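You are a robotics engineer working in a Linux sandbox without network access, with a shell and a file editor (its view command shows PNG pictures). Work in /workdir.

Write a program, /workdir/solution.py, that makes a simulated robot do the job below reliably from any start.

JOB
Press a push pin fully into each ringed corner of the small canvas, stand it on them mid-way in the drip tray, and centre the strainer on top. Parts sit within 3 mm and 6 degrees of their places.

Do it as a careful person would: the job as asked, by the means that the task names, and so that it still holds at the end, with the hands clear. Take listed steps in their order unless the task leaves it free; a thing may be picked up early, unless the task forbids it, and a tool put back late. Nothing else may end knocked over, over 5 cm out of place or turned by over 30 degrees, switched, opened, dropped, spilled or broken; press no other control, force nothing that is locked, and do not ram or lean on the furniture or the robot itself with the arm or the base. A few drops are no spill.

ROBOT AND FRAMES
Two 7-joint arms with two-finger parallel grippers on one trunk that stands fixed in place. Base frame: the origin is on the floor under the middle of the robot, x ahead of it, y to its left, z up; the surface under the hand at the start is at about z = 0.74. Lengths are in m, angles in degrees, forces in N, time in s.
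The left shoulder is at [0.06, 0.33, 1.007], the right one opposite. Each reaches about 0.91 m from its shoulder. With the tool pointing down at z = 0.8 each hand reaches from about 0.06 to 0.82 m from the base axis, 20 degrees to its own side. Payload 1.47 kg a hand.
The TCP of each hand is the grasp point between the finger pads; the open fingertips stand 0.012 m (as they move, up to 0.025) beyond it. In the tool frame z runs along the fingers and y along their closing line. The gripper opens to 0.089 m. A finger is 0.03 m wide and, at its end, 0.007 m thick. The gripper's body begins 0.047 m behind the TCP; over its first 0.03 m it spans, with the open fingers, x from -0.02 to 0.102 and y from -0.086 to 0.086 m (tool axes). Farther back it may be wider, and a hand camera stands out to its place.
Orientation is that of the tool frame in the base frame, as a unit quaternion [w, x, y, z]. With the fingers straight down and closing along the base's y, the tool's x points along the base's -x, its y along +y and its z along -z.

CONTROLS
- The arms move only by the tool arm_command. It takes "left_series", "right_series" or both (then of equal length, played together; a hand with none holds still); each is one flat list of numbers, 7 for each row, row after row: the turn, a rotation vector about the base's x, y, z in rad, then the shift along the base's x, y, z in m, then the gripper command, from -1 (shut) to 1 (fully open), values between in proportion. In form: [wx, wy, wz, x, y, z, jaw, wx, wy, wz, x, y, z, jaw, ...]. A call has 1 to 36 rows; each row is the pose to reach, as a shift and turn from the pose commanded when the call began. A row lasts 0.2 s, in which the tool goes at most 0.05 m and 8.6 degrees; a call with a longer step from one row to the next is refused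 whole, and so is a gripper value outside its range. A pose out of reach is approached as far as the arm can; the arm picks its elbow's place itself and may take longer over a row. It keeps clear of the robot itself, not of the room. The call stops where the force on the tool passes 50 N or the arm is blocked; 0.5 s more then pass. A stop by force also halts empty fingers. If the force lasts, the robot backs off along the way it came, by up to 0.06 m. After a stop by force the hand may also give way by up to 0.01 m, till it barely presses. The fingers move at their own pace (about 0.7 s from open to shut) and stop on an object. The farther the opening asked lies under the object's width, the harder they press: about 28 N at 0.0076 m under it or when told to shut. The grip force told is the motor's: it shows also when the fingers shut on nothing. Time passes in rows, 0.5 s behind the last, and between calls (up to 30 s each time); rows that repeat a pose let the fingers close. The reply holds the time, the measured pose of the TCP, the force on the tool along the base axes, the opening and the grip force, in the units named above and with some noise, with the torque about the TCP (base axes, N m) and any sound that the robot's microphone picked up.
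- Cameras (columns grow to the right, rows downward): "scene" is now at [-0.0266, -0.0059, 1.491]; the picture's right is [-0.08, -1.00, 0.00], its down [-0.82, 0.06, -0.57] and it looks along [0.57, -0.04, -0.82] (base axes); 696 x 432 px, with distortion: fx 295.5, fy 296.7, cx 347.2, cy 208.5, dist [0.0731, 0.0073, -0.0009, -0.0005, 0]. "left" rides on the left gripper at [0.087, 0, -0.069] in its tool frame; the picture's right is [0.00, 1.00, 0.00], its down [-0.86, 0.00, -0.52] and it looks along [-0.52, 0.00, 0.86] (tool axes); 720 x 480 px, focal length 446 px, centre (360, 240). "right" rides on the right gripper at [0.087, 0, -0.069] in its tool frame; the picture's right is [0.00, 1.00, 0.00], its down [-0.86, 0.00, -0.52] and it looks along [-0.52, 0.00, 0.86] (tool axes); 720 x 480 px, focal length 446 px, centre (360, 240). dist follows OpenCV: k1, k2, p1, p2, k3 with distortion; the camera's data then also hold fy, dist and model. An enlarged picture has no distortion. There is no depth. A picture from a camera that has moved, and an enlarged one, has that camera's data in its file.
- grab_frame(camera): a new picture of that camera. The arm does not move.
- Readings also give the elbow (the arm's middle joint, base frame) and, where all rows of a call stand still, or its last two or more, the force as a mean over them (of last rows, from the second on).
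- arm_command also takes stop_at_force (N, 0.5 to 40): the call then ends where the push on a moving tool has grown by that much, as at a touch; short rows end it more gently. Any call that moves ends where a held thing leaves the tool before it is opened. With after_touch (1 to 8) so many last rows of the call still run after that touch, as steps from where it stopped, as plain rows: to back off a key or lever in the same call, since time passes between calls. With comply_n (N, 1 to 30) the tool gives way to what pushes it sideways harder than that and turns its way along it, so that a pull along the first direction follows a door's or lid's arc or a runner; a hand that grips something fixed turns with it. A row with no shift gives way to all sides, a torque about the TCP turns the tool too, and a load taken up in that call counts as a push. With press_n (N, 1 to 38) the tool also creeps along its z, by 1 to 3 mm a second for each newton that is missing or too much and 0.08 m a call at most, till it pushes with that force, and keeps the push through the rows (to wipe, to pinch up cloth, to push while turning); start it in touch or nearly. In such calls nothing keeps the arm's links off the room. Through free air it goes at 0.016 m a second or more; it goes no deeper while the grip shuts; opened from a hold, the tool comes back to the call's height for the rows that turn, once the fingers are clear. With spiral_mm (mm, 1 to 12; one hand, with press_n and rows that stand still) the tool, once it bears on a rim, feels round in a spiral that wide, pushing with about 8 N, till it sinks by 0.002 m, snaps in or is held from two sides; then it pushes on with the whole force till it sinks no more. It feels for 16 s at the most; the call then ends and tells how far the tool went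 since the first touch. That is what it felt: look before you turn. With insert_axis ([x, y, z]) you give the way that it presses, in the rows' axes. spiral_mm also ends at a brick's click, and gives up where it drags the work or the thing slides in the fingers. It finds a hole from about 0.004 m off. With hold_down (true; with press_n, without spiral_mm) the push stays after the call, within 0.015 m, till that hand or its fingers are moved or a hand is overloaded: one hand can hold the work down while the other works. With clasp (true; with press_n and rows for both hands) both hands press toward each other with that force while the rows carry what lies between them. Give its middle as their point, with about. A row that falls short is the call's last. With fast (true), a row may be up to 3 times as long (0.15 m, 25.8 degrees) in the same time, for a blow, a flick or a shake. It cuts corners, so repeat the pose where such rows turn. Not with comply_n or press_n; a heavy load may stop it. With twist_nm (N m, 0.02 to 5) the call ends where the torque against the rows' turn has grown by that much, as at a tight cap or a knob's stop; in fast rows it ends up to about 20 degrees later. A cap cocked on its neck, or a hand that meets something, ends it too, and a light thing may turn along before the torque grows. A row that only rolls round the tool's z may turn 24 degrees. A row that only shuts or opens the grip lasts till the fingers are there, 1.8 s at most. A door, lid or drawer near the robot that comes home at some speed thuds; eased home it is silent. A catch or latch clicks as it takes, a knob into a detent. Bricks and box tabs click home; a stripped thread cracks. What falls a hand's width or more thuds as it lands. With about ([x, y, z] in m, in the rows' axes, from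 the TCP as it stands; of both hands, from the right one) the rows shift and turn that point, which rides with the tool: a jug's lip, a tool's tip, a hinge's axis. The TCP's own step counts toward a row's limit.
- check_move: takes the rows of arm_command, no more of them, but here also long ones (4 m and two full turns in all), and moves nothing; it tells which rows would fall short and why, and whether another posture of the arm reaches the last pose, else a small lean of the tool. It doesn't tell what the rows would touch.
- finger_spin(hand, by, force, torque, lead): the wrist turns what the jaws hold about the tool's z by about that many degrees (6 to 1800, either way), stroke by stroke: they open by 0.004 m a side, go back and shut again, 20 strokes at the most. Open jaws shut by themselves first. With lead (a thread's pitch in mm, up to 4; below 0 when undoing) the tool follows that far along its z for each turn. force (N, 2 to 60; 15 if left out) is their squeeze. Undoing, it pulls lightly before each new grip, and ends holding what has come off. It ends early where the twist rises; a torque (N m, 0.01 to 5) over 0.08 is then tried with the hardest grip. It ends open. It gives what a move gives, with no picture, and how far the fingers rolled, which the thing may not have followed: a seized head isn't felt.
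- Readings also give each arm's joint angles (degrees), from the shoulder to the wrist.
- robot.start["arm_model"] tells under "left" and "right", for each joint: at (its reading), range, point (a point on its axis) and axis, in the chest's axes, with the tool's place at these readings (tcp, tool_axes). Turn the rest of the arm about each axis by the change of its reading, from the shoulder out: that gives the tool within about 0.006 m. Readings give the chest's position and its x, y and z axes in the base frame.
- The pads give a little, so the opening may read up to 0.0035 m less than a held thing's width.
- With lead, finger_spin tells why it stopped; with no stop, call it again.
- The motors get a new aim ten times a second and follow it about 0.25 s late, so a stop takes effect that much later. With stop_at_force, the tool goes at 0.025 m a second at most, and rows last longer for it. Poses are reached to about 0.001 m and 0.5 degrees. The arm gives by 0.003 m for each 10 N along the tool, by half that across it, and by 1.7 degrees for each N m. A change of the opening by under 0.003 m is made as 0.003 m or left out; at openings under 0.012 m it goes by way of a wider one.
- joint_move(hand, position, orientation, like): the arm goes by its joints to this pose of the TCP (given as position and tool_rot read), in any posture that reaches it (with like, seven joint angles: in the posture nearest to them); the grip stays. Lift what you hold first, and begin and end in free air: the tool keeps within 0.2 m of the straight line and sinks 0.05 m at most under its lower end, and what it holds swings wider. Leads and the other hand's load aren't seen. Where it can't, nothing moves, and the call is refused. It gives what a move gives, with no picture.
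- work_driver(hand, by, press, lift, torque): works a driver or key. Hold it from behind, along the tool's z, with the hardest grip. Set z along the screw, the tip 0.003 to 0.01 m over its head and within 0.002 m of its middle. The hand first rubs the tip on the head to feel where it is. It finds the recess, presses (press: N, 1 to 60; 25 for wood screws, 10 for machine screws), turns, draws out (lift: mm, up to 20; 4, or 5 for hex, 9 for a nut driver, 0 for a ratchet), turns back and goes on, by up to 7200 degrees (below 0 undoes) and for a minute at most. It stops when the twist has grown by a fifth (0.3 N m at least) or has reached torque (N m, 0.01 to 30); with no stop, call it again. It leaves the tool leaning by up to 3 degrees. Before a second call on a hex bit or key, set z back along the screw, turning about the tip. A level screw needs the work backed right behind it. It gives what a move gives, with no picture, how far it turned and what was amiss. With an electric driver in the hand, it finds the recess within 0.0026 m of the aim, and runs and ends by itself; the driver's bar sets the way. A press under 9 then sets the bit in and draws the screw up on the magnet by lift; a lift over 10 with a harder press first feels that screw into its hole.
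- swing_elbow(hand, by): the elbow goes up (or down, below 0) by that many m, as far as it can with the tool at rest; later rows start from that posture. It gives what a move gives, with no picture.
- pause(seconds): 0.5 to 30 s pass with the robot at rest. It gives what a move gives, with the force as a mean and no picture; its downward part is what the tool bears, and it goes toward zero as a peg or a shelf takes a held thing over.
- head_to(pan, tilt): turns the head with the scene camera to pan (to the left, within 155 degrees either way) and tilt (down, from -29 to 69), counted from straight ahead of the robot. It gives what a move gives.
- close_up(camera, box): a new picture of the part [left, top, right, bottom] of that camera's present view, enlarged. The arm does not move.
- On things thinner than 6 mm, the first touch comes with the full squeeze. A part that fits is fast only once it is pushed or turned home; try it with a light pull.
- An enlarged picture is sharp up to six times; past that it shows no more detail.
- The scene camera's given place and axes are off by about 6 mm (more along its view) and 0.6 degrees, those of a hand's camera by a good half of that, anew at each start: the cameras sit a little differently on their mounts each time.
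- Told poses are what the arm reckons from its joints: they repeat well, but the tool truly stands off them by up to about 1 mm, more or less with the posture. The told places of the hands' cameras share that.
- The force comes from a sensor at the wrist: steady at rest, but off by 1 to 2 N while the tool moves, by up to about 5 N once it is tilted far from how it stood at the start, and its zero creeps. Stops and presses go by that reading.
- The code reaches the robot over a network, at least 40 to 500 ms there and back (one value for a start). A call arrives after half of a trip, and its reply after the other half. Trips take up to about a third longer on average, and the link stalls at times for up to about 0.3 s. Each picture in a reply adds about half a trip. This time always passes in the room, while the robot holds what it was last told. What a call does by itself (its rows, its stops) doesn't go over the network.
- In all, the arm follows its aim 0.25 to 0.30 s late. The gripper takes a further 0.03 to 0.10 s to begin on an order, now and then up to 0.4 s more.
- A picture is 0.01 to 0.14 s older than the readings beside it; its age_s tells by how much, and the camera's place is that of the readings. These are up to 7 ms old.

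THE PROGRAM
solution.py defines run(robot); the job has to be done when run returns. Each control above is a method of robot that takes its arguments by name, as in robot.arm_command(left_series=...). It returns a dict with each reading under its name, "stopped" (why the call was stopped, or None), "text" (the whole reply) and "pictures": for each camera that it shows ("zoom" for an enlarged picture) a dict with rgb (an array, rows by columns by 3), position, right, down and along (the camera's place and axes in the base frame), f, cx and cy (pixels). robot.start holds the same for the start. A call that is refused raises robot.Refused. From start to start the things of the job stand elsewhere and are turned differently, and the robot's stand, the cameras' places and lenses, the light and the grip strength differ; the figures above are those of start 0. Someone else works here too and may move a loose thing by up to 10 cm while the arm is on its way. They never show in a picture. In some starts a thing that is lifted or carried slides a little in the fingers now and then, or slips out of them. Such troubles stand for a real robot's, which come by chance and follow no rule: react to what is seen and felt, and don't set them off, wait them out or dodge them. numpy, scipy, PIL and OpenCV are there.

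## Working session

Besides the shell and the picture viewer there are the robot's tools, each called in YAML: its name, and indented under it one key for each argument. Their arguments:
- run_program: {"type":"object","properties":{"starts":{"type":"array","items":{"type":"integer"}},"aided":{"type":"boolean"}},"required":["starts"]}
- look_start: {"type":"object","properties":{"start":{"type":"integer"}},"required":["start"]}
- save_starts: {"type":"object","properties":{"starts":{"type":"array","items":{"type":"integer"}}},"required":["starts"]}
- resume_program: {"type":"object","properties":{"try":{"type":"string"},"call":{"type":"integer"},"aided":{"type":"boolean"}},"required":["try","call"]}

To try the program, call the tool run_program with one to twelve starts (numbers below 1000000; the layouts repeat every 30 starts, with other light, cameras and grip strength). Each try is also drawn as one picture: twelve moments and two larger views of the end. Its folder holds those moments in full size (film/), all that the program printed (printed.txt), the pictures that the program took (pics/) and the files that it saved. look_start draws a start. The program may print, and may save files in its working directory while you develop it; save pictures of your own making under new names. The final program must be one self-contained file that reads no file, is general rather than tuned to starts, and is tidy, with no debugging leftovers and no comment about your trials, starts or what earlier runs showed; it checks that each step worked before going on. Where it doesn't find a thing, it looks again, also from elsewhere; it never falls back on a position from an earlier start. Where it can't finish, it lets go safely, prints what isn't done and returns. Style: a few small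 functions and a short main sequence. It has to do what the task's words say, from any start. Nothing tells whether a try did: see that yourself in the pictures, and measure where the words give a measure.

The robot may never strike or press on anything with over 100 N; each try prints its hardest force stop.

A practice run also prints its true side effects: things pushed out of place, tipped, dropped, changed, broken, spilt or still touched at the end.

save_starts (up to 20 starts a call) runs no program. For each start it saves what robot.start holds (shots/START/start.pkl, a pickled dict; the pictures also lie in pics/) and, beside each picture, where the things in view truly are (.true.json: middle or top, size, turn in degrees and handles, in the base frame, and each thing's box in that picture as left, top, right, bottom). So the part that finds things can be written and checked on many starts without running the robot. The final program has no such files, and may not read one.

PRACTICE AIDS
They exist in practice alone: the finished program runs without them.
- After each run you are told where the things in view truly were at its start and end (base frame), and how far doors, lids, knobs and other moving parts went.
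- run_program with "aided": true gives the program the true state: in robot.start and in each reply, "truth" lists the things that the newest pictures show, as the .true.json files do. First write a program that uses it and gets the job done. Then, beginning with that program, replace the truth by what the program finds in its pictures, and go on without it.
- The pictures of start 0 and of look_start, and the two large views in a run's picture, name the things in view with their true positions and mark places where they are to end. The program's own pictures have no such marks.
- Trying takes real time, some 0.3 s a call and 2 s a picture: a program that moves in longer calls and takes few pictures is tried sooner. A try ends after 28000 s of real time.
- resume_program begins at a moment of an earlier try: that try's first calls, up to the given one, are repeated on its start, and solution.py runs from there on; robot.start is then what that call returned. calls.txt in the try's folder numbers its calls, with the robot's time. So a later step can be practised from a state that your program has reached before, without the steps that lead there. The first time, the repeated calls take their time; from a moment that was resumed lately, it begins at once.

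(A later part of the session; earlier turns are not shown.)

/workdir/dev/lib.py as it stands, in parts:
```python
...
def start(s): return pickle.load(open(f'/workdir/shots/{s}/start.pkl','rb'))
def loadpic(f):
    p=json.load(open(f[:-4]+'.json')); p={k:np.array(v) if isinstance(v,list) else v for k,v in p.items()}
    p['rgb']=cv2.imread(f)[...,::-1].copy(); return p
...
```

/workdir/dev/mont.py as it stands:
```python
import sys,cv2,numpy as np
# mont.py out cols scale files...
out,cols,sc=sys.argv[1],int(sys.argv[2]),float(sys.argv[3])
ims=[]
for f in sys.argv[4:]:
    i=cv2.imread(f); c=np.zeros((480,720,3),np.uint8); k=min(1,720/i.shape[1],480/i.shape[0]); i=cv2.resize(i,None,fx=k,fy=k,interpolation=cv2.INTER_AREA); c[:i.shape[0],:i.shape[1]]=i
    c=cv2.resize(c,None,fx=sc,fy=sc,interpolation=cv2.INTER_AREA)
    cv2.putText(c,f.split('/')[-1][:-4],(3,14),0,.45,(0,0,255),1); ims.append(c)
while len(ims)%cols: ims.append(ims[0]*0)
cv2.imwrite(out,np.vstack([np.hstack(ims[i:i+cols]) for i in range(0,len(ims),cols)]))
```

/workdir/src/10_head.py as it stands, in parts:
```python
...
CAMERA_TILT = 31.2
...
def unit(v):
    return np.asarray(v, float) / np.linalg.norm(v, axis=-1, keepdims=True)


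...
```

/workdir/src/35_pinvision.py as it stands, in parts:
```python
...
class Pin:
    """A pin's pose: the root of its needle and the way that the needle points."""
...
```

View /workdir/dev/m.png

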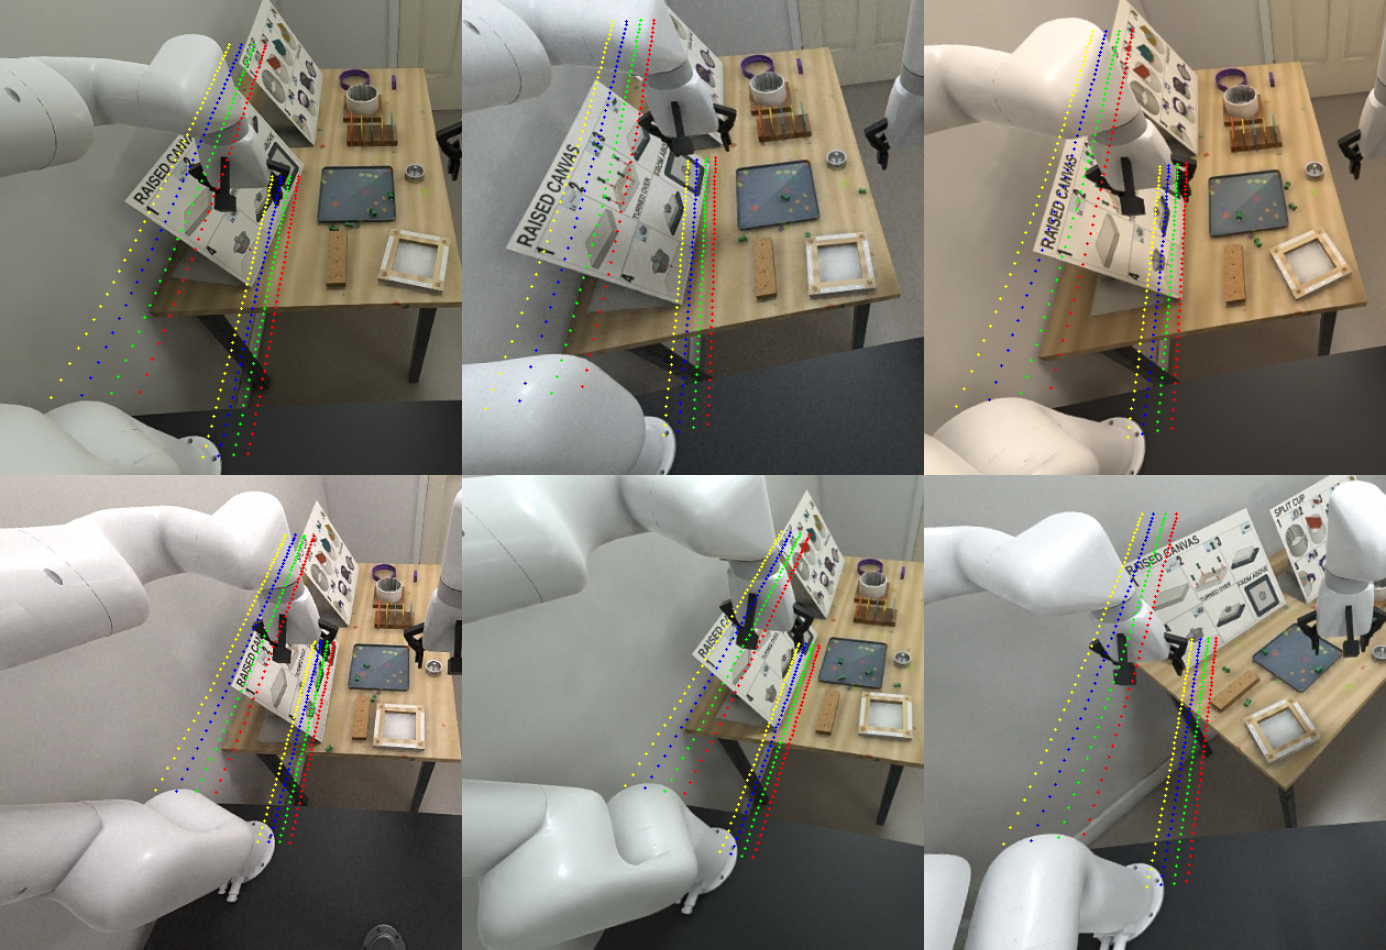

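```bash
cd /workdir && cat > dev/logs.sh <<'E'
for d in "$@"; do echo "== $d"; grep -v "peek\|checkpoint\| plan " runs/$d/log.txt | cut -c1-170; done
E
sh dev/logs.sh 021_start7 021_start3 021_start11
```

```text
== 021_start7
[44 83s r110] loose [[0.666, 0.07, 0.75], [0.664, 0.141, 0.75], [0.67, -0.138, 0.75], [0.562, 0.036, 0.75]]
[48 96s r121] grasp left collar 15.8 Pin([676.7  72.7 751.5],[0.95 0.31 0.03]) 0
[62 115s r146] held left Pin([-7.2  0.  17.4],[ 1.    0.   -0.01]) 0.48 err [-0.4  1.1 -0.9] dtilt 0.4
[73 132s r169] held right Pin([ 0.   0.  34.4],[-0.01  0.    1.  ]) 0.6 err [0.1 0.  0.2] dtilt -0.7
[96 160s r204] snapped True [-0.5 -0.2  0.3]
[99 165s r209] top [ 0.2205 -0.2539 -0.6   ]
[105 174s r221] grasp left collar 15.8 Pin([654.6 137.1 751.5],[-0.95 -0.31  0.03]) 0
[123 203s r257] held left Pin([-8.5 -0.  17.7],[ 1.    0.   -0.01]) 0.54 err [-1.3  0.4 -1.1] dtilt 0.1
[133 219s r279] held right Pin([-0.2  0.  33.3],[-0.01 -0.    1.  ]) 0.6 err [0.8 0.5 0.4] dtilt -0.5
[154 245s r312] snapped True [-0.2 -0.1  0.1]
[157 250s r316] top [ 1.1511  0.8005 -0.1   ]
[163 257s r325] grasp right collar 15.8 Pin([ 661.2 -140.5  747.5],[-0.98 -0.19  0.03]) 0
[178 281s r347] REFUSED joint_move it found no way there; nothing moved right [ 16.  49.   6.  71.  22.  58. -42.] [23. 58.  0. 60. 52. 55. 84.]
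[179 281s r347] REFUSED joint_move it found no way there; nothing moved right [ 16.  49.   6.  71.  22.  58. -42.] [23. 40.  0. 60. 52. 55. 84.]
[180 281s r348] REFUSED joint_move it found no way there; nothing moved right [ 16.  49.   6.  71.  22.  58. -42.] [   7.   22.   14.   83.  -10.   60. -168.]
[181 281s r348] REFUSED joint_move it found no way there; nothing moved right [ 16.  49.   6.  71.  22.  58. -42.] [   7.   22.   14.   83.  -10.   60. -168.]
[182 281s r349] REFUSED joint_move it found no way there; nothing moved right [ 16.  49.   6.  71.  22.  58. -42.] [   7.   22.   14.   83.  -10.   60. -168.]
[183 281s r349] TROUBLE the right hand finds no free way
[200 308s r382] loose [[0.64, 0.049, 0.75], [0.563, 0.036, 0.75]]
[205 321s r395] grasp right collar 15.8 Pin([650.5  54.  751.5],[0.84 0.55 0.03]) 0
[225 349s r427] held right Pin([-8.8 -0.  18. ],[ 1. -0.  0.]) 0.54 err [0.2 0.4 0.4] dtilt -0.3
[238 368s r452] held left Pin([-0.3  0.  34.6],[-0.02 -0.    1.  ]) 0.54 err [-0.7  0.4  0. ] dtilt -0.7
[261 395s r491] snapped True [ 0.   0.3 -0.1]
[264 400s r496] top [ 0.0935 -0.6678 -1.6   ]
[271 410s r508] grasp right body 8.6 Pin([565.2  24.  747.5],[-0.66 -0.75  0.03]) 1
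[291 437s r538] grasp right collar 15.8 Pin([654.3  50.6 751.5],[-0.38 -0.92  0.03]) 0
[309 464s r573] held right Pin([-8.5 -0.  18.3],[ 1.   -0.   -0.02]) 0.5 err [1.5 0.4 0.4] dtilt -0.0
[319 481s r594] held left Pin([-1.8 -0.  36.4],[-0.02  0.    1.  ]) 0.38 err [-1.5  0.4 -1.3] dtilt -0.9
[319 481s r594] held left Pin([-3.8 -0.  38.8],[-0.01  0.    1.  ]) 0.38 err [-3.   1.7 -3.7] dtilt -1.3
[350 519s r648] snapped False [-0.1  0.5 -0.2]
[353 524s r651] top [-0.0484  0.516  -2.8   ]
[354 525s r652] TROUBLE a pin did not go fully in
[365 540s r676] loose [[0.501, -0.037, 0.75]]
[370 556s r692] grasp right collar 15.8 Pin([496.2 -28.9 749.5],[-0.56  0.83  0.03]) 0
[387 582s r724] held right Pin([ 9.5  0.  19.4],[-1.    0.   -0.01]) 0.56 err [ 0.1  0.5 -0.7] dtilt 0.7
[397 599s r746] held left Pin([-0.2 -0.  33.2],[0. 0. 1.]) 0.66 err [-0.2 -0.1  0.2] dtilt -0.6
[422 630s r786] snapped True [0.1 0.2 0.2]
[425 635s r791] top [ 0.6043 -0.1603 -1.7   ]
[431 644s r800] canvas Spot([481.3 -23.8],1.8) Spot([481.2 -24.8],1.9)
[450 673s r848] lower right 269.28174198634275 39 -1.0
[456 684s r871] touch [ 0.4965 -0.479  -1.0467] [0.2 0.3 0.4] [([0.701, 0.132, 0.809], 141, 179.0)]
[463 698s r888] standing Spot([698.1 105.3],-1.5) Spot([702.  103.5],-0.7) [([0.7, 0.105, 0.773], 180, 179.0)] [([0.704, 0.103, 0.747], 0, 0.0)]
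[463 698s r888] nudge 0 [ 3.9759 -1.7572] 0.0 [0. 0. 0. 0.]
[473 713s r900] standing Spot([701.2 105.2],-1.3) Spot([702.1 103.4],-0.8) [([0.703, 0.105, 0.773], 180, 179.0)] [([0.704, 0.103, 0.747], 0, 0.0)]
[473 713s r900] nudge 3 [ 0.9317 -1.7994] 0.0 [0.7942 0.     0.     0.    ]
[483 728s r913] standing Spot([701.  105.1],-1.3) Spot([701.9 103.4],-0.8) [([0.703, 0.105, 0.773], 180, 179.0)] [([0.704, 0.103, 0.747], 0, 0.0)]
[483 728s r913] nudge 3 [ 0.9544 -1.7235] 0.0 [0.7942 0.     0.     1.7524]
[493 744s r927] standing Spot([701.1 105.5],-1.3) Spot([702.  103.7],-0.7) [([0.703, 0.105, 0.773], 180, 179.0)] [([0.704, 0.103, 0.747], 0, 0.0)]
[493 744s r927] nudge 3 [ 0.9561 -1.7815] 0.0 [0.7942 0.     0.     3.7524]
[503 759s r939] standing Spot([701.  105.3],-1.3) Spot([702.  103.5],-0.7) [([0.703, 0.105, 0.773], 180, 179.0)] [([0.704, 0.103, 0.747], 0, 0.0)]
[503 759s r939] nudge 3 [ 0.9326 -1.7376] 0.0 [0.7942 0.     0.     5.2933]
[513 774s r950] standing Spot([701.  105.4],-1.3) Spot([701.9 103.6],-0.7) [([0.703, 0.105, 0.773], 180, 179.0)] [([0.704, 0.103, 0.747], 0, 0.0)]
[513 774s r950] nudge 3 [ 0.9248 -1.7397] 0.0 [0.7942 0.     0.     7.1751]
[523 792s r966] standing Spot([701.2 103.4],-1.1) Spot([702.  103.6],-0.7) [([0.703, 0.103, 0.773], 180, 179.0)] [([0.704, 0.103, 0.747], 0, 0.0)]
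[526 796s r971] strainer Spot([642.5 -68.2],0.0) Spot([643.4 -68. ],0.0) 0.7166666666666667 [([0.644, -0.068, 0.757], 0, -174.0)]
[539 815s r990] strainer touch [ 0.021  -0.2009  1.1   ] [0.3 0.1 0.6]
[544 822s r995] standing Spot([701.3 103.4],-1.1) Spot([702.1 103.6],-0.8) [([0.703, 0.103, 0.773], 180, 179.0)] [([0.704, 0.103, 0.747], 0, 0.0)]
[544 822s r995] strainer off [-1.1015  0.3484  0.    ] [([0.702, 0.103, 0.798], 0, -159.0)]
[544 822s r995] DONE
== 021_start3
[42 90s r111] loose [[0.654, 0.059, 0.75], [0.57, -0.083, 0.75], [0.381, 0.21, 0.75], [0.553, 0.054, 0.75], [0.462, 0.201, 0.75]]
[49 110s r132] TROUBLE no pin is where one was seen
[58 129s r158] loose [[0.654, 0.059, 0.75], [0.57, -0.083, 0.75], [0.381, 0.21, 0.75], [0.553, 0.054, 0.75], [0.462, 0.201, 0.75]]
[63 145s r176] grasp right collar 15.8 Pin([562.8 -88.8 747.5],[-0.83 -0.56  0.03]) 0
[80 175s r209] held right Pin([-6.7  0.  16.7],[1. 0. 0.]) 0.52 err [-0.2  0.7  0.3] dtilt -0.8
[93 196s r237] held left Pin([-1. -0. 38.],[ 0.01 -0.    1.  ]) 0.6 err [ 0.  -0.2 -1.2] dtilt -1.3
[116 230s r282] snapped False [ 0.2 -0.1  0.2]
[119 235s r287] top [ 0.6746 -0.7927  0.1   ]
[124 244s r299] grasp left collar 15.8 Pin([371.8 215.8 747.5],[-0.85  0.53  0.03]) 0
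[139 270s r328] held left Pin([-4.8  0.  16.9],[ 1.   -0.   -0.01]) 0.54 err [ 0.7  2.9 -1.9] dtilt 0.7
[152 291s r361] held right Pin([ 0.5  0.  35.6],[-0.01  0.    1.  ]) 0.67 err [-0.5  1.   0.1] dtilt -0.5
[178 328s r414] snapped True [-0.4  0.3  0. ]
[181 334s r419] top [-0.1268  0.3801 -0.4   ]
[186 341s r429] grasp right collar 15.8 Pin([561.1  58.  751.5],[1.   0.04 0.03]) 0
[204 369s r464] held right Pin([-8.7  0.  17.3],[ 1.   -0.    0.01]) 0.43 err [-0.7  1.3  0.3] dtilt -4.0
[218 393s r496] held left Pin([ 0.2 -0.  35.5],[-0.01  0.    1.  ]) 0.5 err [-0.2 -1.2  0.6] dtilt -4.0
[241 425s r544] snapped True [0.7 0.  0. ]
[244 431s r550] top [ 1.4585 -0.4841  0.2   ]
[249 439s r559] grasp left collar 15.8 Pin([465.7 209.5 747.5],[0.46 0.89 0.03]) 0
[266 465s r588] held left Pin([-5.7  0.  15.7],[ 1.    0.   -0.05]) 0.43 err [ 0.3  3.2 -1.5] dtilt 2.8
[277 484s r618] held right Pin([-0.3 -0.  35.7],[-0.04 -0.    1.  ]) 0.51 err [-0.2  0.3 -0.9] dtilt -0.9
[303 521s r668] snapped True [0.  0.4 0.5]
[306 526s r673] top [0.6573 0.4825 0.    ]
[311 534s r683] canvas Spot([377.5  -4.7],-0.1) Spot([384.1  -7.3],0.2)
[329 565s r728] lower right 180.37586956817748 43 1.0
[335 576s r748] touch [0.7223 0.8874 0.2567] [-0.7  0.1  0.3] [([0.641, 0.099, 0.812], 137, 0.0)]
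[342 591s r766] standing Spot([610.5  97.9],1.2) Spot([606.5 101.6],0.4) [([0.609, 0.098, 0.774], 180, 1.0)] [([0.605, 0.102, 0.747], 0, 0.0)]
[342 591s r766] nudge 2 [-3.9755  3.7494] -0.0 [0. 0. 0. 0.]
[352 609s r783] standing Spot([608.   98.5],0.8) Spot([606.3 101.9],0.4) [([0.607, 0.099, 0.774], 180, 0.0)] [([0.605, 0.102, 0.747], 0, 0.0)]
[352 609s r783] nudge 1 [-1.6685  3.3524] -0.0 [0.     0.     1.4764 0.    ]
[364 636s r806] standing Spot([608.   98.6],0.8) Spot([606.3 102. ],0.4) [([0.607, 0.099, 0.774], 180, 0.0)] [([0.605, 0.102, 0.747], 0, 0.0)]
[364 636s r806] nudge 1 [-1.6745  3.3829] -0.0 [0.     2.     1.4764 0.    ]
[376 662s r827] standing Spot([608.   98.6],0.8) Spot([606.4 101.9],0.4) [([0.607, 0.099, 0.774], 180, 0.0)] [([0.605, 0.102, 0.747], 0, 0.0)]
[376 662s r827] nudge 1 [-1.6209  3.3122] -0.0 [0.     4.     1.4764 0.    ]
[388 686s r850] standing Spot([608.   98.5],0.9) Spot([606.4 101.7],0.4) [([0.607, 0.099, 0.774], 180, 0.0)] [([0.605, 0.102, 0.747], 0, 0.0)]
[388 686s r850] nudge 1 [-1.5591  3.2925] -0.0 [0.     6.     1.4764 0.    ]
[400 712s r878] standing Spot([608.   99.4],0.8) Spot([606.4 101.8],0.4) [([0.607, 0.1, 0.773], 180, 0.0)] [([0.605, 0.102, 0.747], 0, 0.0)]
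[400 712s r878] nudge 1 [-1.5877  2.447 ] -0.0 [0.     8.     1.4764 0.    ]
[412 738s r905] standing Spot([607.5 102. ],0.7) Spot([606.3 101.8],0.4) [([0.606, 0.102, 0.773], 180, 0.0)] [([0.605, 0.102, 0.747], 0, 0.0)]
[415 744s r912] strainer Spot([641.8 -59.2],-0.0) Spot([643.  -62.2],-0.0) 0.6166666666666667 [([0.642, -0.062, 0.757], 0, -102.0)]
[428 765s r938] strainer touch [0.1845 0.1627 0.7   ] [0.2 0.  0.1]
[433 772s r945] standing Spot([607.6 102.2],0.8) Spot([606.3 101.9],0.4) [([0.606, 0.102, 0.773], 180, 0.0)] [([0.605, 0.102, 0.747], 0, 0.0)]
[433 772s r945] strainer off [0.8512 0.1487 0.    ] [([0.607, 0.103, 0.799], 0, -97.0)]
[433 772s r945] DONE
== 021_start11
[43 79s r109] loose [[0.417, -0.132, 0.75], [0.604, 0.059, 0.75], [0.462, -0.037, 0.75], [0.427, 0.047, 0.75], [0.3, 0.248, 0.75]]
[48 93s r121] grasp right collar 15.8 Pin([ 425.9 -136.8  747.5],[ 0.91 -0.41  0.03]) 0
[66 116s r148] held right Pin([-9.3 -0.  17.9],[1.   0.   0.01]) 0.49 err [0.4 0.9 0.2] dtilt -0.3
[76 131s r165] held left Pin([-1.5  0.  36.5],[-0.01 -0.    1.  ]) 0.58 err [ 0.3  0.3 -0.4] dtilt -0.3
[99 156s r195] snapped True [ 0.1  0.  -0.1]
[102 160s r199] top [ 0.273  -0.6982 -0.2   ]
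[111 173s r215] TROUBLE no pin is where one was seen
[122 189s r241] loose [[0.604, 0.059, 0.75], [0.462, -0.037, 0.75], [0.427, 0.048, 0.75]]
[127 205s r259] grasp right collar 15.8 Pin([464.  -47.7 747.5],[ 0.08 -1.    0.03]) 0
[141 225s r285] held right Pin([-10.    0.   17.9],[ 1.   -0.    0.02]) 0.48 err [ 0.1  0.4 -0.2] dtilt -1.1
[152 241s r309] held left Pin([ 0.1  0.  34.4],[0. 0. 1.]) 0.51 err [0.8 0.4 0.7] dtilt -2.7
[174 265s r339] snapped True [ 0.1 -0.1  0.4]
[177 269s r344] top [ 0.3985 -0.1266  0.2   ]
[183 278s r354] grasp right body 10.0 Pin([427.2  36.1 747.5],[ 0.   -1.    0.03]) 0
[204 306s r388] grasp left collar 15.8 Pin([518.   51.2 751.5],[ 0.66 -0.75  0.03]) 0
[223 334s r422] held left Pin([ 7.5  0.  17.8],[-1.    0.    0.01]) 0.43 err [0.4 0.1 0.2] dtilt -0.9
[236 354s r447] held right Pin([ 1.8 -0.  35.9],[-0.01 -0.    1.  ]) 0.56 err [0.7 1.  1.8] dtilt -0.1
[255 374s r474] snapped True [0.2 0.4 0.6]
[258 379s r477] top [-0.2441  0.6626 -0.2   ]
[266 390s r492] TROUBLE no pin is where one was seen
[277 408s r519] loose [[0.603, 0.059, 0.75], [0.301, 0.248, 0.75]]
[283 424s r531] grasp left collar 13.3 Pin([310.1 246.6 747.5],[ 0.98 -0.18  0.03]) 0
[301 446s r560] held left Pin([-7.9  0.  19.6],[ 1.   -0.   -0.02]) 0.58 err [ 0.7  0.1 -0.6] dtilt -0.4
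[314 464s r583] held right Pin([-0.2 -0.  35.3],[ 0.01 -0.    1.  ]) 0.61 err [-0.6 -0.8 -0.5] dtilt -0.6
[335 487s r617] snapped True [ 0.8 -0.1  0.4]
[338 492s r622] top [ 0.2944 -0.0962 -0.1   ]
[343 498s r628] canvas Spot([317.6  20.3],5.4) Spot([319.   23.1],5.9)
[361 522s r671] lower right 179.99750577633415 39 1.0
[367 532s r690] touch [-0.5152 -0.253  -0.7467] [0.1 0.4 0.4] [([0.583, 0.1, 0.809], 141, 0.0)]
[374 545s r704] standing Spot([555.3 100.4],0.1) Spot([555.7 102.3],0.0) [([0.554, 0.1, 0.773], 180, 0.0)] [([0.555, 0.102, 0.747], 0, 0.0)]
[374 545s r704] nudge 1 [0.3349 1.8868] -0.0 [0. 0. 0. 0.]
[386 565s r722] standing Spot([555.4 101.5],0.1) Spot([555.8 102.2],0.0) [([0.554, 0.101, 0.773], 180, 0.0)] [([0.555, 0.102, 0.747], 0, 0.0)]
[389 570s r727] strainer Spot([656.4 -66.5],0.0) Spot([657.1 -65.8],0.0) 0.9833333333333333 [([0.656, -0.066, 0.757], 0, 155.0)]
[403 587s r746] strainer touch [0.5151 0.2048 1.6829] [ 0.5 -0.4 -0.1]
[408 593s r753] standing Spot([555.3 101.6],0.1) Spot([555.8 102.3],-0.0) [([0.554, 0.101, 0.773], 180, 0.0)] [([0.555, 0.102, 0.747], 0, 0.0)]
[408 593s r753] strainer off [1.4345 1.0085 0.    ] [([0.556, 0.102, 0.799], 0, 164.0)]
[411 597s r756] strainer Spot([556.7 102.6],0.0) Spot([556.1 102.6],0.0) 0.6666666666666666 [([0.556, 0.102, 0.799], 0, 164.0)]
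[425 612s r778] strainer touch [ 1.0643 -0.2596  0.1   ] [-0.2 -0.2  0.1]
[430 619s r785] standing Spot([554.4 101.7],-0.1) Spot([555.7 102.4],-0.0) [([0.553, 0.101, 0.773], 180, 0.0)] [([0.555, 0.102, 0.747], 0, 0.0)]
[430 619s r785] strainer off [1.5106 0.5177 0.    ] [([0.555, 0.102, 0.798], 0, 166.0)]
[430 619s r785] DONE
```

```bash
cd /workdir && sh dev/logs.sh 021_start0 021_start1 021_start4 021_start5 | grep -v "snapped True\| top \|canvas Spot"
```

```text
== 021_start0
[42 80s r111] loose [[0.64, 0.182, 0.75], [0.677, -0.102, 0.75], [0.51, 0.115, 0.75], [0.697, 0.065, 0.75], [0.609, -0.095, 0.75]]
[46 93s r122] grasp left collar 15.8 Pin([632.4 174.  747.5],[-0.62 -0.78  0.03]) 0
[66 121s r155] held left Pin([ 6.5 -0.  18.4],[-1.    0.   -0.01]) 0.57 err [ 0.4 -0.8 -0.2] dtilt 0.1
[79 140s r177] held right Pin([-2.2 -0.  38.7],[ 0.01 -0.    1.  ]) 0.63 err [-0.7 -0.6 -0.3] dtilt -1.3
[116 188s r238] TROUBLE no pin is where one was seen
[127 204s r262] loose [[0.677, -0.102, 0.75], [0.51, 0.115, 0.75], [0.697, 0.065, 0.75], [0.61, -0.095, 0.75]]
[131 216s r276] grasp left collar 15.8 Pin([518.3 110.2 747.5],[ 0.87 -0.5   0.03]) 0
[149 239s r306] held left Pin([-7.5  0.  18. ],[1. 0. 0.]) 0.61 err [-0.3  0.3  0.2] dtilt -0.1
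[159 255s r331] held right Pin([-1.2 -0.  36.4],[0. 0. 1.]) 0.48 err [-0.4 -0.9 -0.7] dtilt -1.0
[193 297s r382] grasp right collar 13.4 Pin([686.1  60.7 751.5],[-0.86 -0.51  0.03]) 0
[210 324s r416] held right Pin([ 9.7 -0.  21.2],[-0.98 -0.   -0.18]) 0.44 err [0.1 0.9 0.1] dtilt -0.7
[223 344s r443] held left Pin([-1.3 -0.  34.9],[-0.01 -0.    1.  ]) 0.59 err [ 1.  -0.5 -1. ] dtilt -1.6
[255 385s r495] grasp right body 6.2 Pin([ 616.2 -103.3  751.5],[ 0.57 -0.82  0.03]) 0
[277 414s r527] grasp right collar 15.8 Pin([616.4 -46.9 751.5],[ 0.39 -0.92  0.03]) 0
[291 435s r554] held right Pin([-6.6  0.  17.4],[ 1.   -0.   -0.01]) 0.56 err [-0.8 -1.  -0.6] dtilt 0.6
[304 454s r580] held left Pin([ 0.8 -0.  36.4],[-0.01 -0.    1.  ]) 0.63 err [ 1.  -1.8  0.5] dtilt 0.2
[355 522s r683] lower right 134.68032404134198 39 1.0
[360 531s r704] touch [-0.0161  0.0471 -0.8467] [ 0.2  0.9 -0.6] [([0.696, -0.058, 0.809], 141, -136.0)]
[367 546s r723] standing Spot([674.2 -37.9],44.6) Spot([675.4 -37.3],44.8) [([0.675, -0.038, 0.773], 180, -135.0)] [([0.677, -0.037, 0.747], 0, -45.0)]
[370 551s r727] strainer Spot([ 654.6 -297.8],0.0) Spot([ 655.7 -295.8],0.0) 0.85 [([0.657, -0.296, 0.757], 0, 119.0)]
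[381 568s r747] strainer touch [0.3725 0.4716 0.7   ] [-0.2  0.4 -0.2]
[386 575s r755] standing Spot([674.4 -37.8],44.7) Spot([675.6 -37.4],44.8) [([0.675, -0.038, 0.773], 180, -135.0)] [([0.677, -0.037, 0.747], 0, -45.0)]
[386 575s r755] strainer off [0.0516 0.8001 0.    ] [([0.675, -0.037, 0.798], 0, 141.0)]
[386 575s r755] DONE
== 021_start1
[42 78s r110] loose [[0.591, 0.168, 0.75], [0.65, 0.106, 0.75], [0.555, 0.11, 0.75], [0.521, 0.009, 0.75], [0.504, 0.03, 0.75]]
[46 91s r121] grasp left collar 15.8 Pin([583.8 161.8 751.5],[-0.71 -0.7   0.03]) 0
[63 116s r155] held left Pin([-8.8 -0.  19.2],[ 1.    0.   -0.01]) 0.6 err [-0.1 -0.8 -0.3] dtilt -0.2
[76 134s r179] held right Pin([-1.4  0.  34. ],[ 0.02 -0.    1.  ]) 0.65 err [-0.4 -0.9 -0.1] dtilt 0.9
[113 180s r235] TROUBLE no pin is where one was seen
[125 201s r265] loose [[0.65, 0.106, 0.75], [0.555, 0.11, 0.75], [0.521, 0.01, 0.75], [0.504, 0.03, 0.75]]
[129 214s r279] grasp left collar 15.8 Pin([555.5 101.7 751.5],[ 0.15 -0.99  0.03]) 0
[144 237s r310] held left Pin([-8.2  0.  18. ],[1.   0.   0.02]) 0.6 err [-0.1 -1.1  0.7] dtilt -0.2
[154 253s r332] held right Pin([ 0.1  0.  36.2],[0.01 0.   1.  ]) 0.66 err [-0.4 -0.8 -1.1] dtilt -0.3
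[184 289s r379] grasp right collar 15.8 Pin([524.6  -0.6 747.5],[ 0.39 -0.92  0.03]) 1
[202 310s r401] held right Pin([ 8.5  0.  17.3],[-1. -0. -0.]) 0.47 err [ 0.4 -0.9 -0.8] dtilt -0.9
[215 328s r422] held left Pin([-0.9  0.  34.1],[-0.01  0.    1.  ]) 0.54 err [ 0.4  1.1 -0.4] dtilt -2.0
[247 367s r474] grasp right collar 15.8 Pin([498.7  21.3 747.5],[-0.51 -0.86  0.03]) 0
[263 385s r497] held right Pin([ 7.7 -0.  18.2],[-1. -0. -0.]) 0.52 err [-0.2 -0.7  0.2] dtilt -0.2
[274 402s r520] held left Pin([-0.   0.  34.1],[ 0. -0.  1.]) 0.64 err [0.1 0.4 0.4] dtilt -0.7
[323 466s r612] lower right 270.0196722555997 39 -1.0
[329 476s r632] touch [0.3946 0.5441 2.4533] [ 0.4  0.1 -0.4] [([0.603, 0.185, 0.809], 142, 1.0)]
[336 489s r649] standing Spot([601.5 155.6],-0.2) Spot([604.2 151.5],0.1) [([0.602, 0.156, 0.773], 180, 0.0)] [([0.605, 0.152, 0.747], 0, 0.0)]
[336 489s r649] nudge 3 [ 2.6935 -4.0931] 0.0 [0. 0. 0. 0.]
[346 504s r663] standing Spot([601.7 155.7],-0.2) Spot([604.3 151.7],0.1) [([0.602, 0.156, 0.773], 180, 0.0)] [([0.605, 0.152, 0.747], 0, 0.0)]
[346 504s r663] nudge 3 [ 2.6749 -4.0163] 0.0 [0. 0. 0. 2.]
[356 518s r675] standing Spot([601.4 155.2],-0.2) Spot([604.2 151.2],0.1) [([0.602, 0.156, 0.773], 180, 0.0)] [([0.605, 0.152, 0.747], 0, 0.0)]
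[356 518s r675] nudge 3 [ 2.7445 -3.9931] 0.0 [0. 0. 0. 4.]
[366 532s r689] standing Spot([601.5 152.6],-0.3) Spot([604.1 151.4],0.0) [([0.602, 0.153, 0.773], 180, 0.0)] [([0.605, 0.152, 0.747], 0, 0.0)]
[366 532s r689] nudge 0 [ 2.6297 -1.2208] 0.0 [0.     0.     0.     5.3728]
[376 546s r704] standing Spot([603.1 152.1],-0.9) Spot([604.3 151.6],0.1) [([0.604, 0.152, 0.773], 180, -1.0)] [([0.605, 0.152, 0.747], 0, 0.0)]
[379 551s r708] strainer Spot([698.1   2.2],0.0) Spot([697.8   2.1],0.0) 1.0 [([0.698, 0.002, 0.757], 0, -7.0)]
[394 569s r731] strainer touch [ 0.4217 -0.1334 -0.3171] [-0.2  0.   0.5]
[399 575s r736] standing Spot([603.  151.9],-1.0) Spot([604.2 151.5],0.1) [([0.604, 0.152, 0.773], 180, -1.0)] [([0.605, 0.152, 0.747], 0, 0.0)]
[399 575s r736] strainer off [ 1.0173 -0.5101  0.    ] [([0.605, 0.152, 0.798], 0, -3.0)]
[399 575s r736] DONE
== 021_start4
[42 83s r107] loose [[0.588, 0.239, 0.75], [0.678, -0.101, 0.75], [0.654, 0.022, 0.75], [0.482, 0.072, 0.75], [0.651, -0.135, 0.75]]
[46 96s r119] grasp left collar 15.8 Pin([579.8 243.4 747.5],[-0.9   0.43  0.03]) 0
[63 120s r147] held left Pin([ 5.8 -0.  19. ],[-1.   -0.   -0.04]) 0.61 err [0.4 0.2 1. ] dtilt -0.7
[74 138s r170] held right Pin([-0.8  0.  37.6],[-0.01  0.    1.  ]) 0.65 err [-0.7  0.  -0.4] dtilt -0.4
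[109 183s r221] TROUBLE no pin is where one was seen
[120 202s r250] loose [[0.678, -0.101, 0.75], [0.653, 0.022, 0.75], [0.483, 0.072, 0.75], [0.651, -0.135, 0.75]]
[125 218s r266] grasp right collar 15.8 Pin([644.   26.2 751.5],[-0.89  0.46  0.03]) 0
[144 248s r303] held right Pin([-7. -0. 18.],[1. 0. 0.]) 0.48 err [-0.3  0.6  0.3] dtilt 0.0
[155 266s r326] held left Pin([-1.2  0.  38. ],[0. 0. 1.]) 0.56 err [ 0.2  0.6 -1. ] dtilt -0.8
[185 304s r372] grasp left collar 12.3 Pin([479.7  81.2 747.5],[-0.26  0.97  0.03]) 0
[202 325s r398] held left Pin([ 9.5 -0.  17.7],[-1.    0.    0.02]) 0.61 err [0.4 0.6 0.9] dtilt -0.1
[213 342s r421] held right Pin([ 0.4  0.  33.7],[0. 0. 1.]) 0.65 err [0.  0.6 1. ] dtilt 0.1
[240 377s r467] grasp right body 6.8 Pin([ 649.6 -125.8  751.5],[-0.07  1.    0.03]) 0
[263 414s r506] grasp right collar 15.8 Pin([607.8 -42.7 751.5],[-0.77 -0.64  0.03]) 0
[281 438s r533] held right Pin([ 6.7  0.  17.9],[-1.    0.   -0.01]) 0.52 err [-0.4 -0.2 -1.1] dtilt -0.6
[294 457s r558] held left Pin([-1.4 -0.  35.8],[-0.01  0.    1.  ]) 0.62 err [-0.1  0.7  0.2] dtilt -0.6
[345 525s r653] lower right 135.1656766221838 41 1.0
[350 534s r671] touch [ 0.1278 -0.5208 -1.3181] [ 0.6 -0.7  0.9] [([0.699, -0.058, 0.81], 139, -135.0)]
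[357 548s r688] standing Spot([679.3 -38.6],44.7) Spot([676.7 -36.8],44.9) [([0.679, -0.039, 0.773], 180, -135.0)] [([0.677, -0.038, 0.747], 0, -45.0)]
[357 548s r688] nudge 1 [-0.6278  3.1297] 0.0 [0. 0. 0. 0.]
[367 563s r703] standing Spot([677.2 -36.6],44.8) Spot([676.6 -36.6],44.9) [([0.677, -0.038, 0.773], 180, -135.0)] [([0.677, -0.038, 0.747], 0, -45.0)]
[370 567s r707] strainer Spot([ 536.7 -128.4],0.0) Spot([ 535.4 -130. ],-0.0) 0.85 [([0.536, -0.13, 0.757], 0, 174.0)]
[383 584s r725] strainer touch [ 0.2525 -0.0949  0.7   ] [1.  0.  1.4]
[388 591s r732] standing Spot([677.1 -36.7],44.8) Spot([676.4 -36.8],44.9) [([0.677, -0.038, 0.773], 180, -135.0)] [([0.677, -0.038, 0.747], 0, -45.0)]
[388 591s r732] strainer off [0.3586 0.9036 0.    ] [([0.678, -0.037, 0.798], 0, 179.0)]
[388 591s r732] DONE
== 021_start5
[42 75s r109] loose [[0.566, -0.139, 0.75], [0.628, 0.132, 0.75], [0.517, -0.105, 0.75], [0.584, 0.131, 0.75]]
[47 90s r122] grasp right collar 15.8 Pin([ 572.9 -130.5  747.5],[0.72 0.69 0.03]) 0
[63 110s r147] held right Pin([-7.5 -0.  16.9],[ 1.   -0.   -0.01]) 0.53 err [-0.1 -0.3 -0.4] dtilt 0.8
[73 126s r167] held left Pin([-0.2 -0.  35.5],[-0.01 -0.    1.  ]) 0.64 err [ 0.4 -0.2 -0.5] dtilt -0.2
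[101 157s r207] grasp left collar 15.8 Pin([630.4 122.4 751.5],[ 0.29 -0.96  0.03]) 0
[118 178s r237] held left Pin([-7.3  0.  17.4],[ 1.   -0.   -0.01]) 0.57 err [-0.   1.3 -1. ] dtilt 0.9
[130 195s r258] held right Pin([ 0.8  0.  34.4],[-0.02 -0.    1.  ]) 0.61 err [0.5 0.6 0.4] dtilt -0.5
[157 225s r298] grasp right collar 15.8 Pin([ 518.  -114.3  747.5],[ 0.13 -0.99  0.03]) 0
[172 244s r323] held right Pin([-7.  -0.  17.6],[ 1.    0.   -0.01]) 0.48 err [ 0.1 -0.3 -0.2] dtilt -0.5
[184 262s r348] held left Pin([-0.7  0.  37.9],[ 0. -0.  1.]) 0.63 err [-0.  -0.4 -1.3] dtilt -1.4
[218 299s r396] grasp left collar 15.8 Pin([585.8 121.5 751.5],[ 0.27 -0.96  0.03]) 0
[235 320s r421] held left Pin([-7.7 -0.  16.7],[ 1.    0.   -0.01]) 0.59 err [-0.2  1.7 -1.2] dtilt 0.5
[258 348s r465] held right Pin([-0.8  0.  34.2],[-0.02 -0.    1.  ]) 0.63 err [ 0.5  0.3 -0.3] dtilt -0.4
[307 406s r554] lower right 180.13715926576427 41 1.0
[313 415s r574] touch [ 0.4277  0.7468 -0.7181] [ 0.2 -0.5 -0.9] [([0.686, 0.1, 0.81], 139, -180.0)]
[320 428s r594] standing Spot([655.5  99.2],0.7) Spot([655.9 102. ],0.1) [([0.654, 0.099, 0.773], 180, -179.0)] [([0.655, 0.102, 0.747], 0, 0.0)]
[320 428s r594] nudge 1 [0.4263 2.7789] -0.0 [0. 0. 0. 0.]
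[332 448s r613] standing Spot([655.4  99.1],0.7) Spot([655.8 101.9],0.1) [([0.654, 0.099, 0.773], 180, -179.0)] [([0.655, 0.102, 0.747], 0, 0.0)]
[332 448s r613] nudge 1 [0.4478 2.7749] -0.0 [0. 2. 0. 0.]
[344 469s r631] standing Spot([655.4  99.3],0.7) Spot([655.8 101.7],0.2) [([0.655, 0.1, 0.773], 180, -179.0)] [([0.655, 0.102, 0.747], 0, 0.0)]
[344 469s r631] nudge 1 [0.4367 2.4228] -0.0 [0. 4. 0. 0.]
[356 491s r650] standing Spot([654.7 102.3],1.1) Spot([655.6 101.7],0.1) [([0.654, 0.103, 0.773], 180, -179.0)] [([0.655, 0.102, 0.747], 0, 0.0)]
[359 494s r655] strainer Spot([708. -72.],0.0) Spot([707.7 -73. ],-0.0) 1.0 [([0.707, -0.073, 0.757], 0, 9.0)]
[371 509s r671] strainer touch [ 0.1848 -0.1069 -1.106 ] [0.  0.  0.7]
[376 515s r678] standing Spot([654.8 102.5],1.2) Spot([655.6 102. ],0.1) [([0.654, 0.103, 0.773], 180, -179.0)] [([0.655, 0.102, 0.747], 0, 0.0)]
[376 515s r678] strainer off [-0.028  -0.5988  0.    ] [([0.654, 0.102, 0.798], 0, 20.0)]
[376 515s r678] DONE
```

```bash
cd /workdir && ls runs/021_start7/pics | grep png | tr '\n' ' ' | cut -c1-1500; grep -n "close_up" runs/021_start7/calls.txt | sed -n 18,40p | tr '\n' ';'
```

```text
000_left.png 000_right.png 000_scene.png 008_right.png 011_right.png 017_left.png 019_left.png 022_left.png 024_left.png 027_left.png 031_left.png 035_right.png 037_right.png 040_right.png 044_right.png 046_right.png 049_right.png 053_left.png 055_left.png 058_zoom.png 060_zoom.png 065_zoom.png 076_zoom.png 077_zoom.png 090_zoom.png 091_zoom.png 125_zoom.png 128_zoom.png 133_zoom.png 147_zoom.png 148_zoom.png 159_zoom.png 160_zoom.png 190_zoom.png 193_zoom.png 198_zoom.png 224_right.png 226_right.png 231_left.png 233_left.png 236_zoom.png 239_zoom.png 243_zoom.png 259_zoom.png 260_zoom.png 273_zoom.png 274_zoom.png 307_zoom.png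 309_zoom.png 313_zoom.png 328_zoom.png 330_zoom.png 336_zoom.png 349_zoom.png 350_zoom.png 359_zoom.png 360_zoom.png 401_right.png 403_right.png 406_left.png 408_left.png 412_zoom.png 414_zoom.png 418_zoom.png 431_zoom.png 432_zoom.png 441_zoom.png 442_zoom.png 477_left.png 488_right.png 489_left.png 495_right.png 496_left.png 501_right.png 507_right.png 511_left.png 521_left.png 532_left.png 542_left.png 553_left.png 563_left.png 573_left.png 576_zoom.png 587_left.png 595_left.png 
198:198 318.7 s close_up;200:200 321.4 s close_up;204:204 327.1 s close_up;219:219 348.9 s close_up;220:220 349.2 s close_up;232:232 367.8 s close_up;233:233 368.2 s close_up;264:264 406.9 s close_up;266:266 409.8 s close_up;270:270 415.9 s close_up;284:284 435.0 s close_up;286:286 437.7 s close_up;291:291 446.2 s close_up;303:303 464.6 s close_up;304:304 464.9 s close_up;313:313 481.2 s close_up;314:314 481.8 s close_up;363:363 552.8 s close_up;365:365 555.8 s close_up;369:369 562.2 s close_up;381:381 582.5 s close_up;382:382 582.8 s close_up;391:391 599.6 s close_up;
```

```bash
cd /workdir && P=runs/021_start7/pics; python3 dev/mont.py dev/m.png 3 0.6 $P/349_zoom.png $P/350_zoom.png $P/359_zoom.png $P/360_zoom.png $P/274_zoom.png $P/442_zoom.png
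```

```text
(no output)
```

View /workdir/dev/m.png

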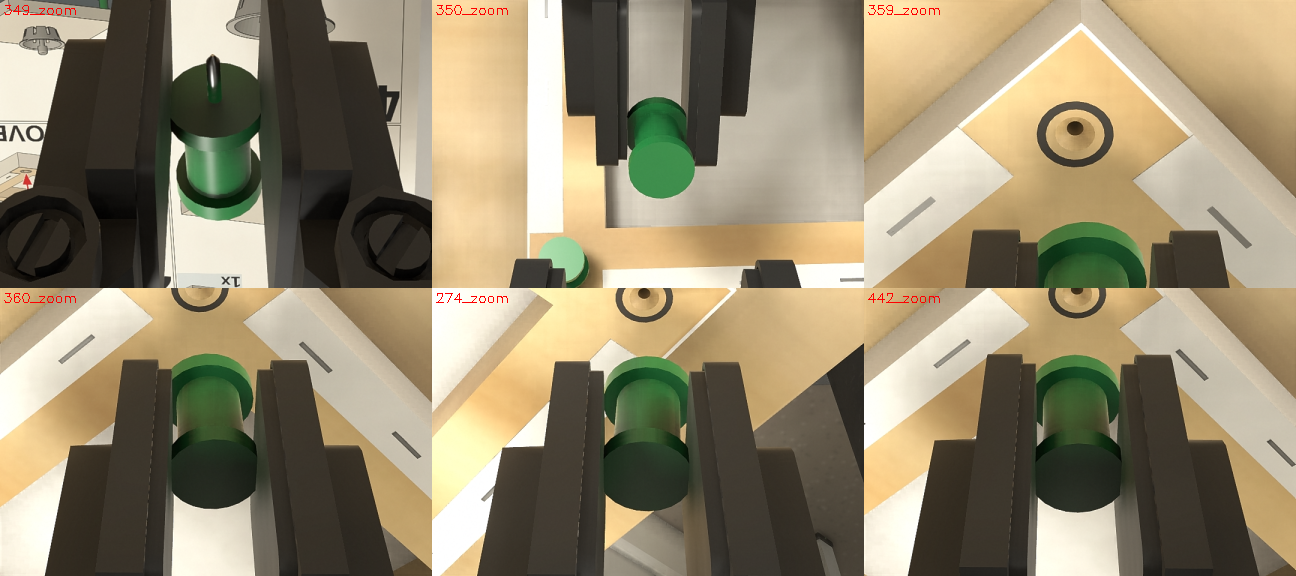

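```bash
cd /workdir && cat runs/021_start7/pics/360_zoom.json; echo; cat > dev/t12.py <<'E'
exec(open('/workdir/dev/lib.py').read())
import re
def dataset(runs):
    D=[]
    for r in runs:
        try: corr=pickle.load(open(f'{r}/ready.pkl','rb'))[1]
        except: continue
        pics=[(f,json.load(open(f[:-4]+'.json'))) for f in sorted(glob.glob(f'{r}/pics/*_zoom.png'))]
        pics=[f for f,j in pics if abs(j['f']/start(0)['pictures']['left']['f']-3)<.3]
        k=0; last=None
        for l in open(f'{r}/log.txt'):
            m=re.match(r'\[(\d+) .*held (\w+) Pin\(\[(.*?)\],\[(.*?)\]\) ([\d.]+) err \[(.*?)\] dtilt (.*)',l)
            if not m or m[1]==last: continue
            last=m[1]; A=lambda s: np.array(s.split(),float)
            held=Pin(A(m[3])/1e3,unit(A(m[4])))
            n=1 if held.axis[2]>.8 else 2
            fs=pics[k:k+n]; k+=n
            p=loadpic(fs[0]); t=np.radians(CAMERA_TILT)
            cam=np.column_stack([p['right'],p['down'],p['along']])
            al=np.array([-np.sin(t),0,np.cos(t)]); y=np.array([0,1.,0])
            if n==1: D.append((fs[0],m[2],corr[m[2]],held,float(m[5]),A(m[6])/1e3,float(m[7])))
    return D
if __name__=='__main__':
    D=dataset(sorted(glob.glob('/workdir/runs/021*')))
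    print(len(D)); p=loadpic(D[0][0]); print({k:v for k,v in p.items() if k!='rgb'})
E
python3 dev/t12.py
```

```text
{"position": [0.6073, -0.1398, 0.8911], "right": [-0.6524, -0.7579, 0.0007], "down": [-0.6481, 0.5584, 0.5178], "along": [-0.3928, 0.3374, -0.8555], "f": 1338.2, "cx": 312.0, "cy": -6.0, "age_s": 0.035}
33
{'position': array([0.5002, 0.1712, 0.8929]), 'right': array([ 0.7469, -0.665 ,  0.004 ]), 'down': array([-0.5705, -0.6376,  0.5178]), 'along': array([-0.3418, -0.389 , -0.8555]), 'f': 1338.2, 'cx': 345.0, 'cy': -48.0, 'age_s': 0.031}
```

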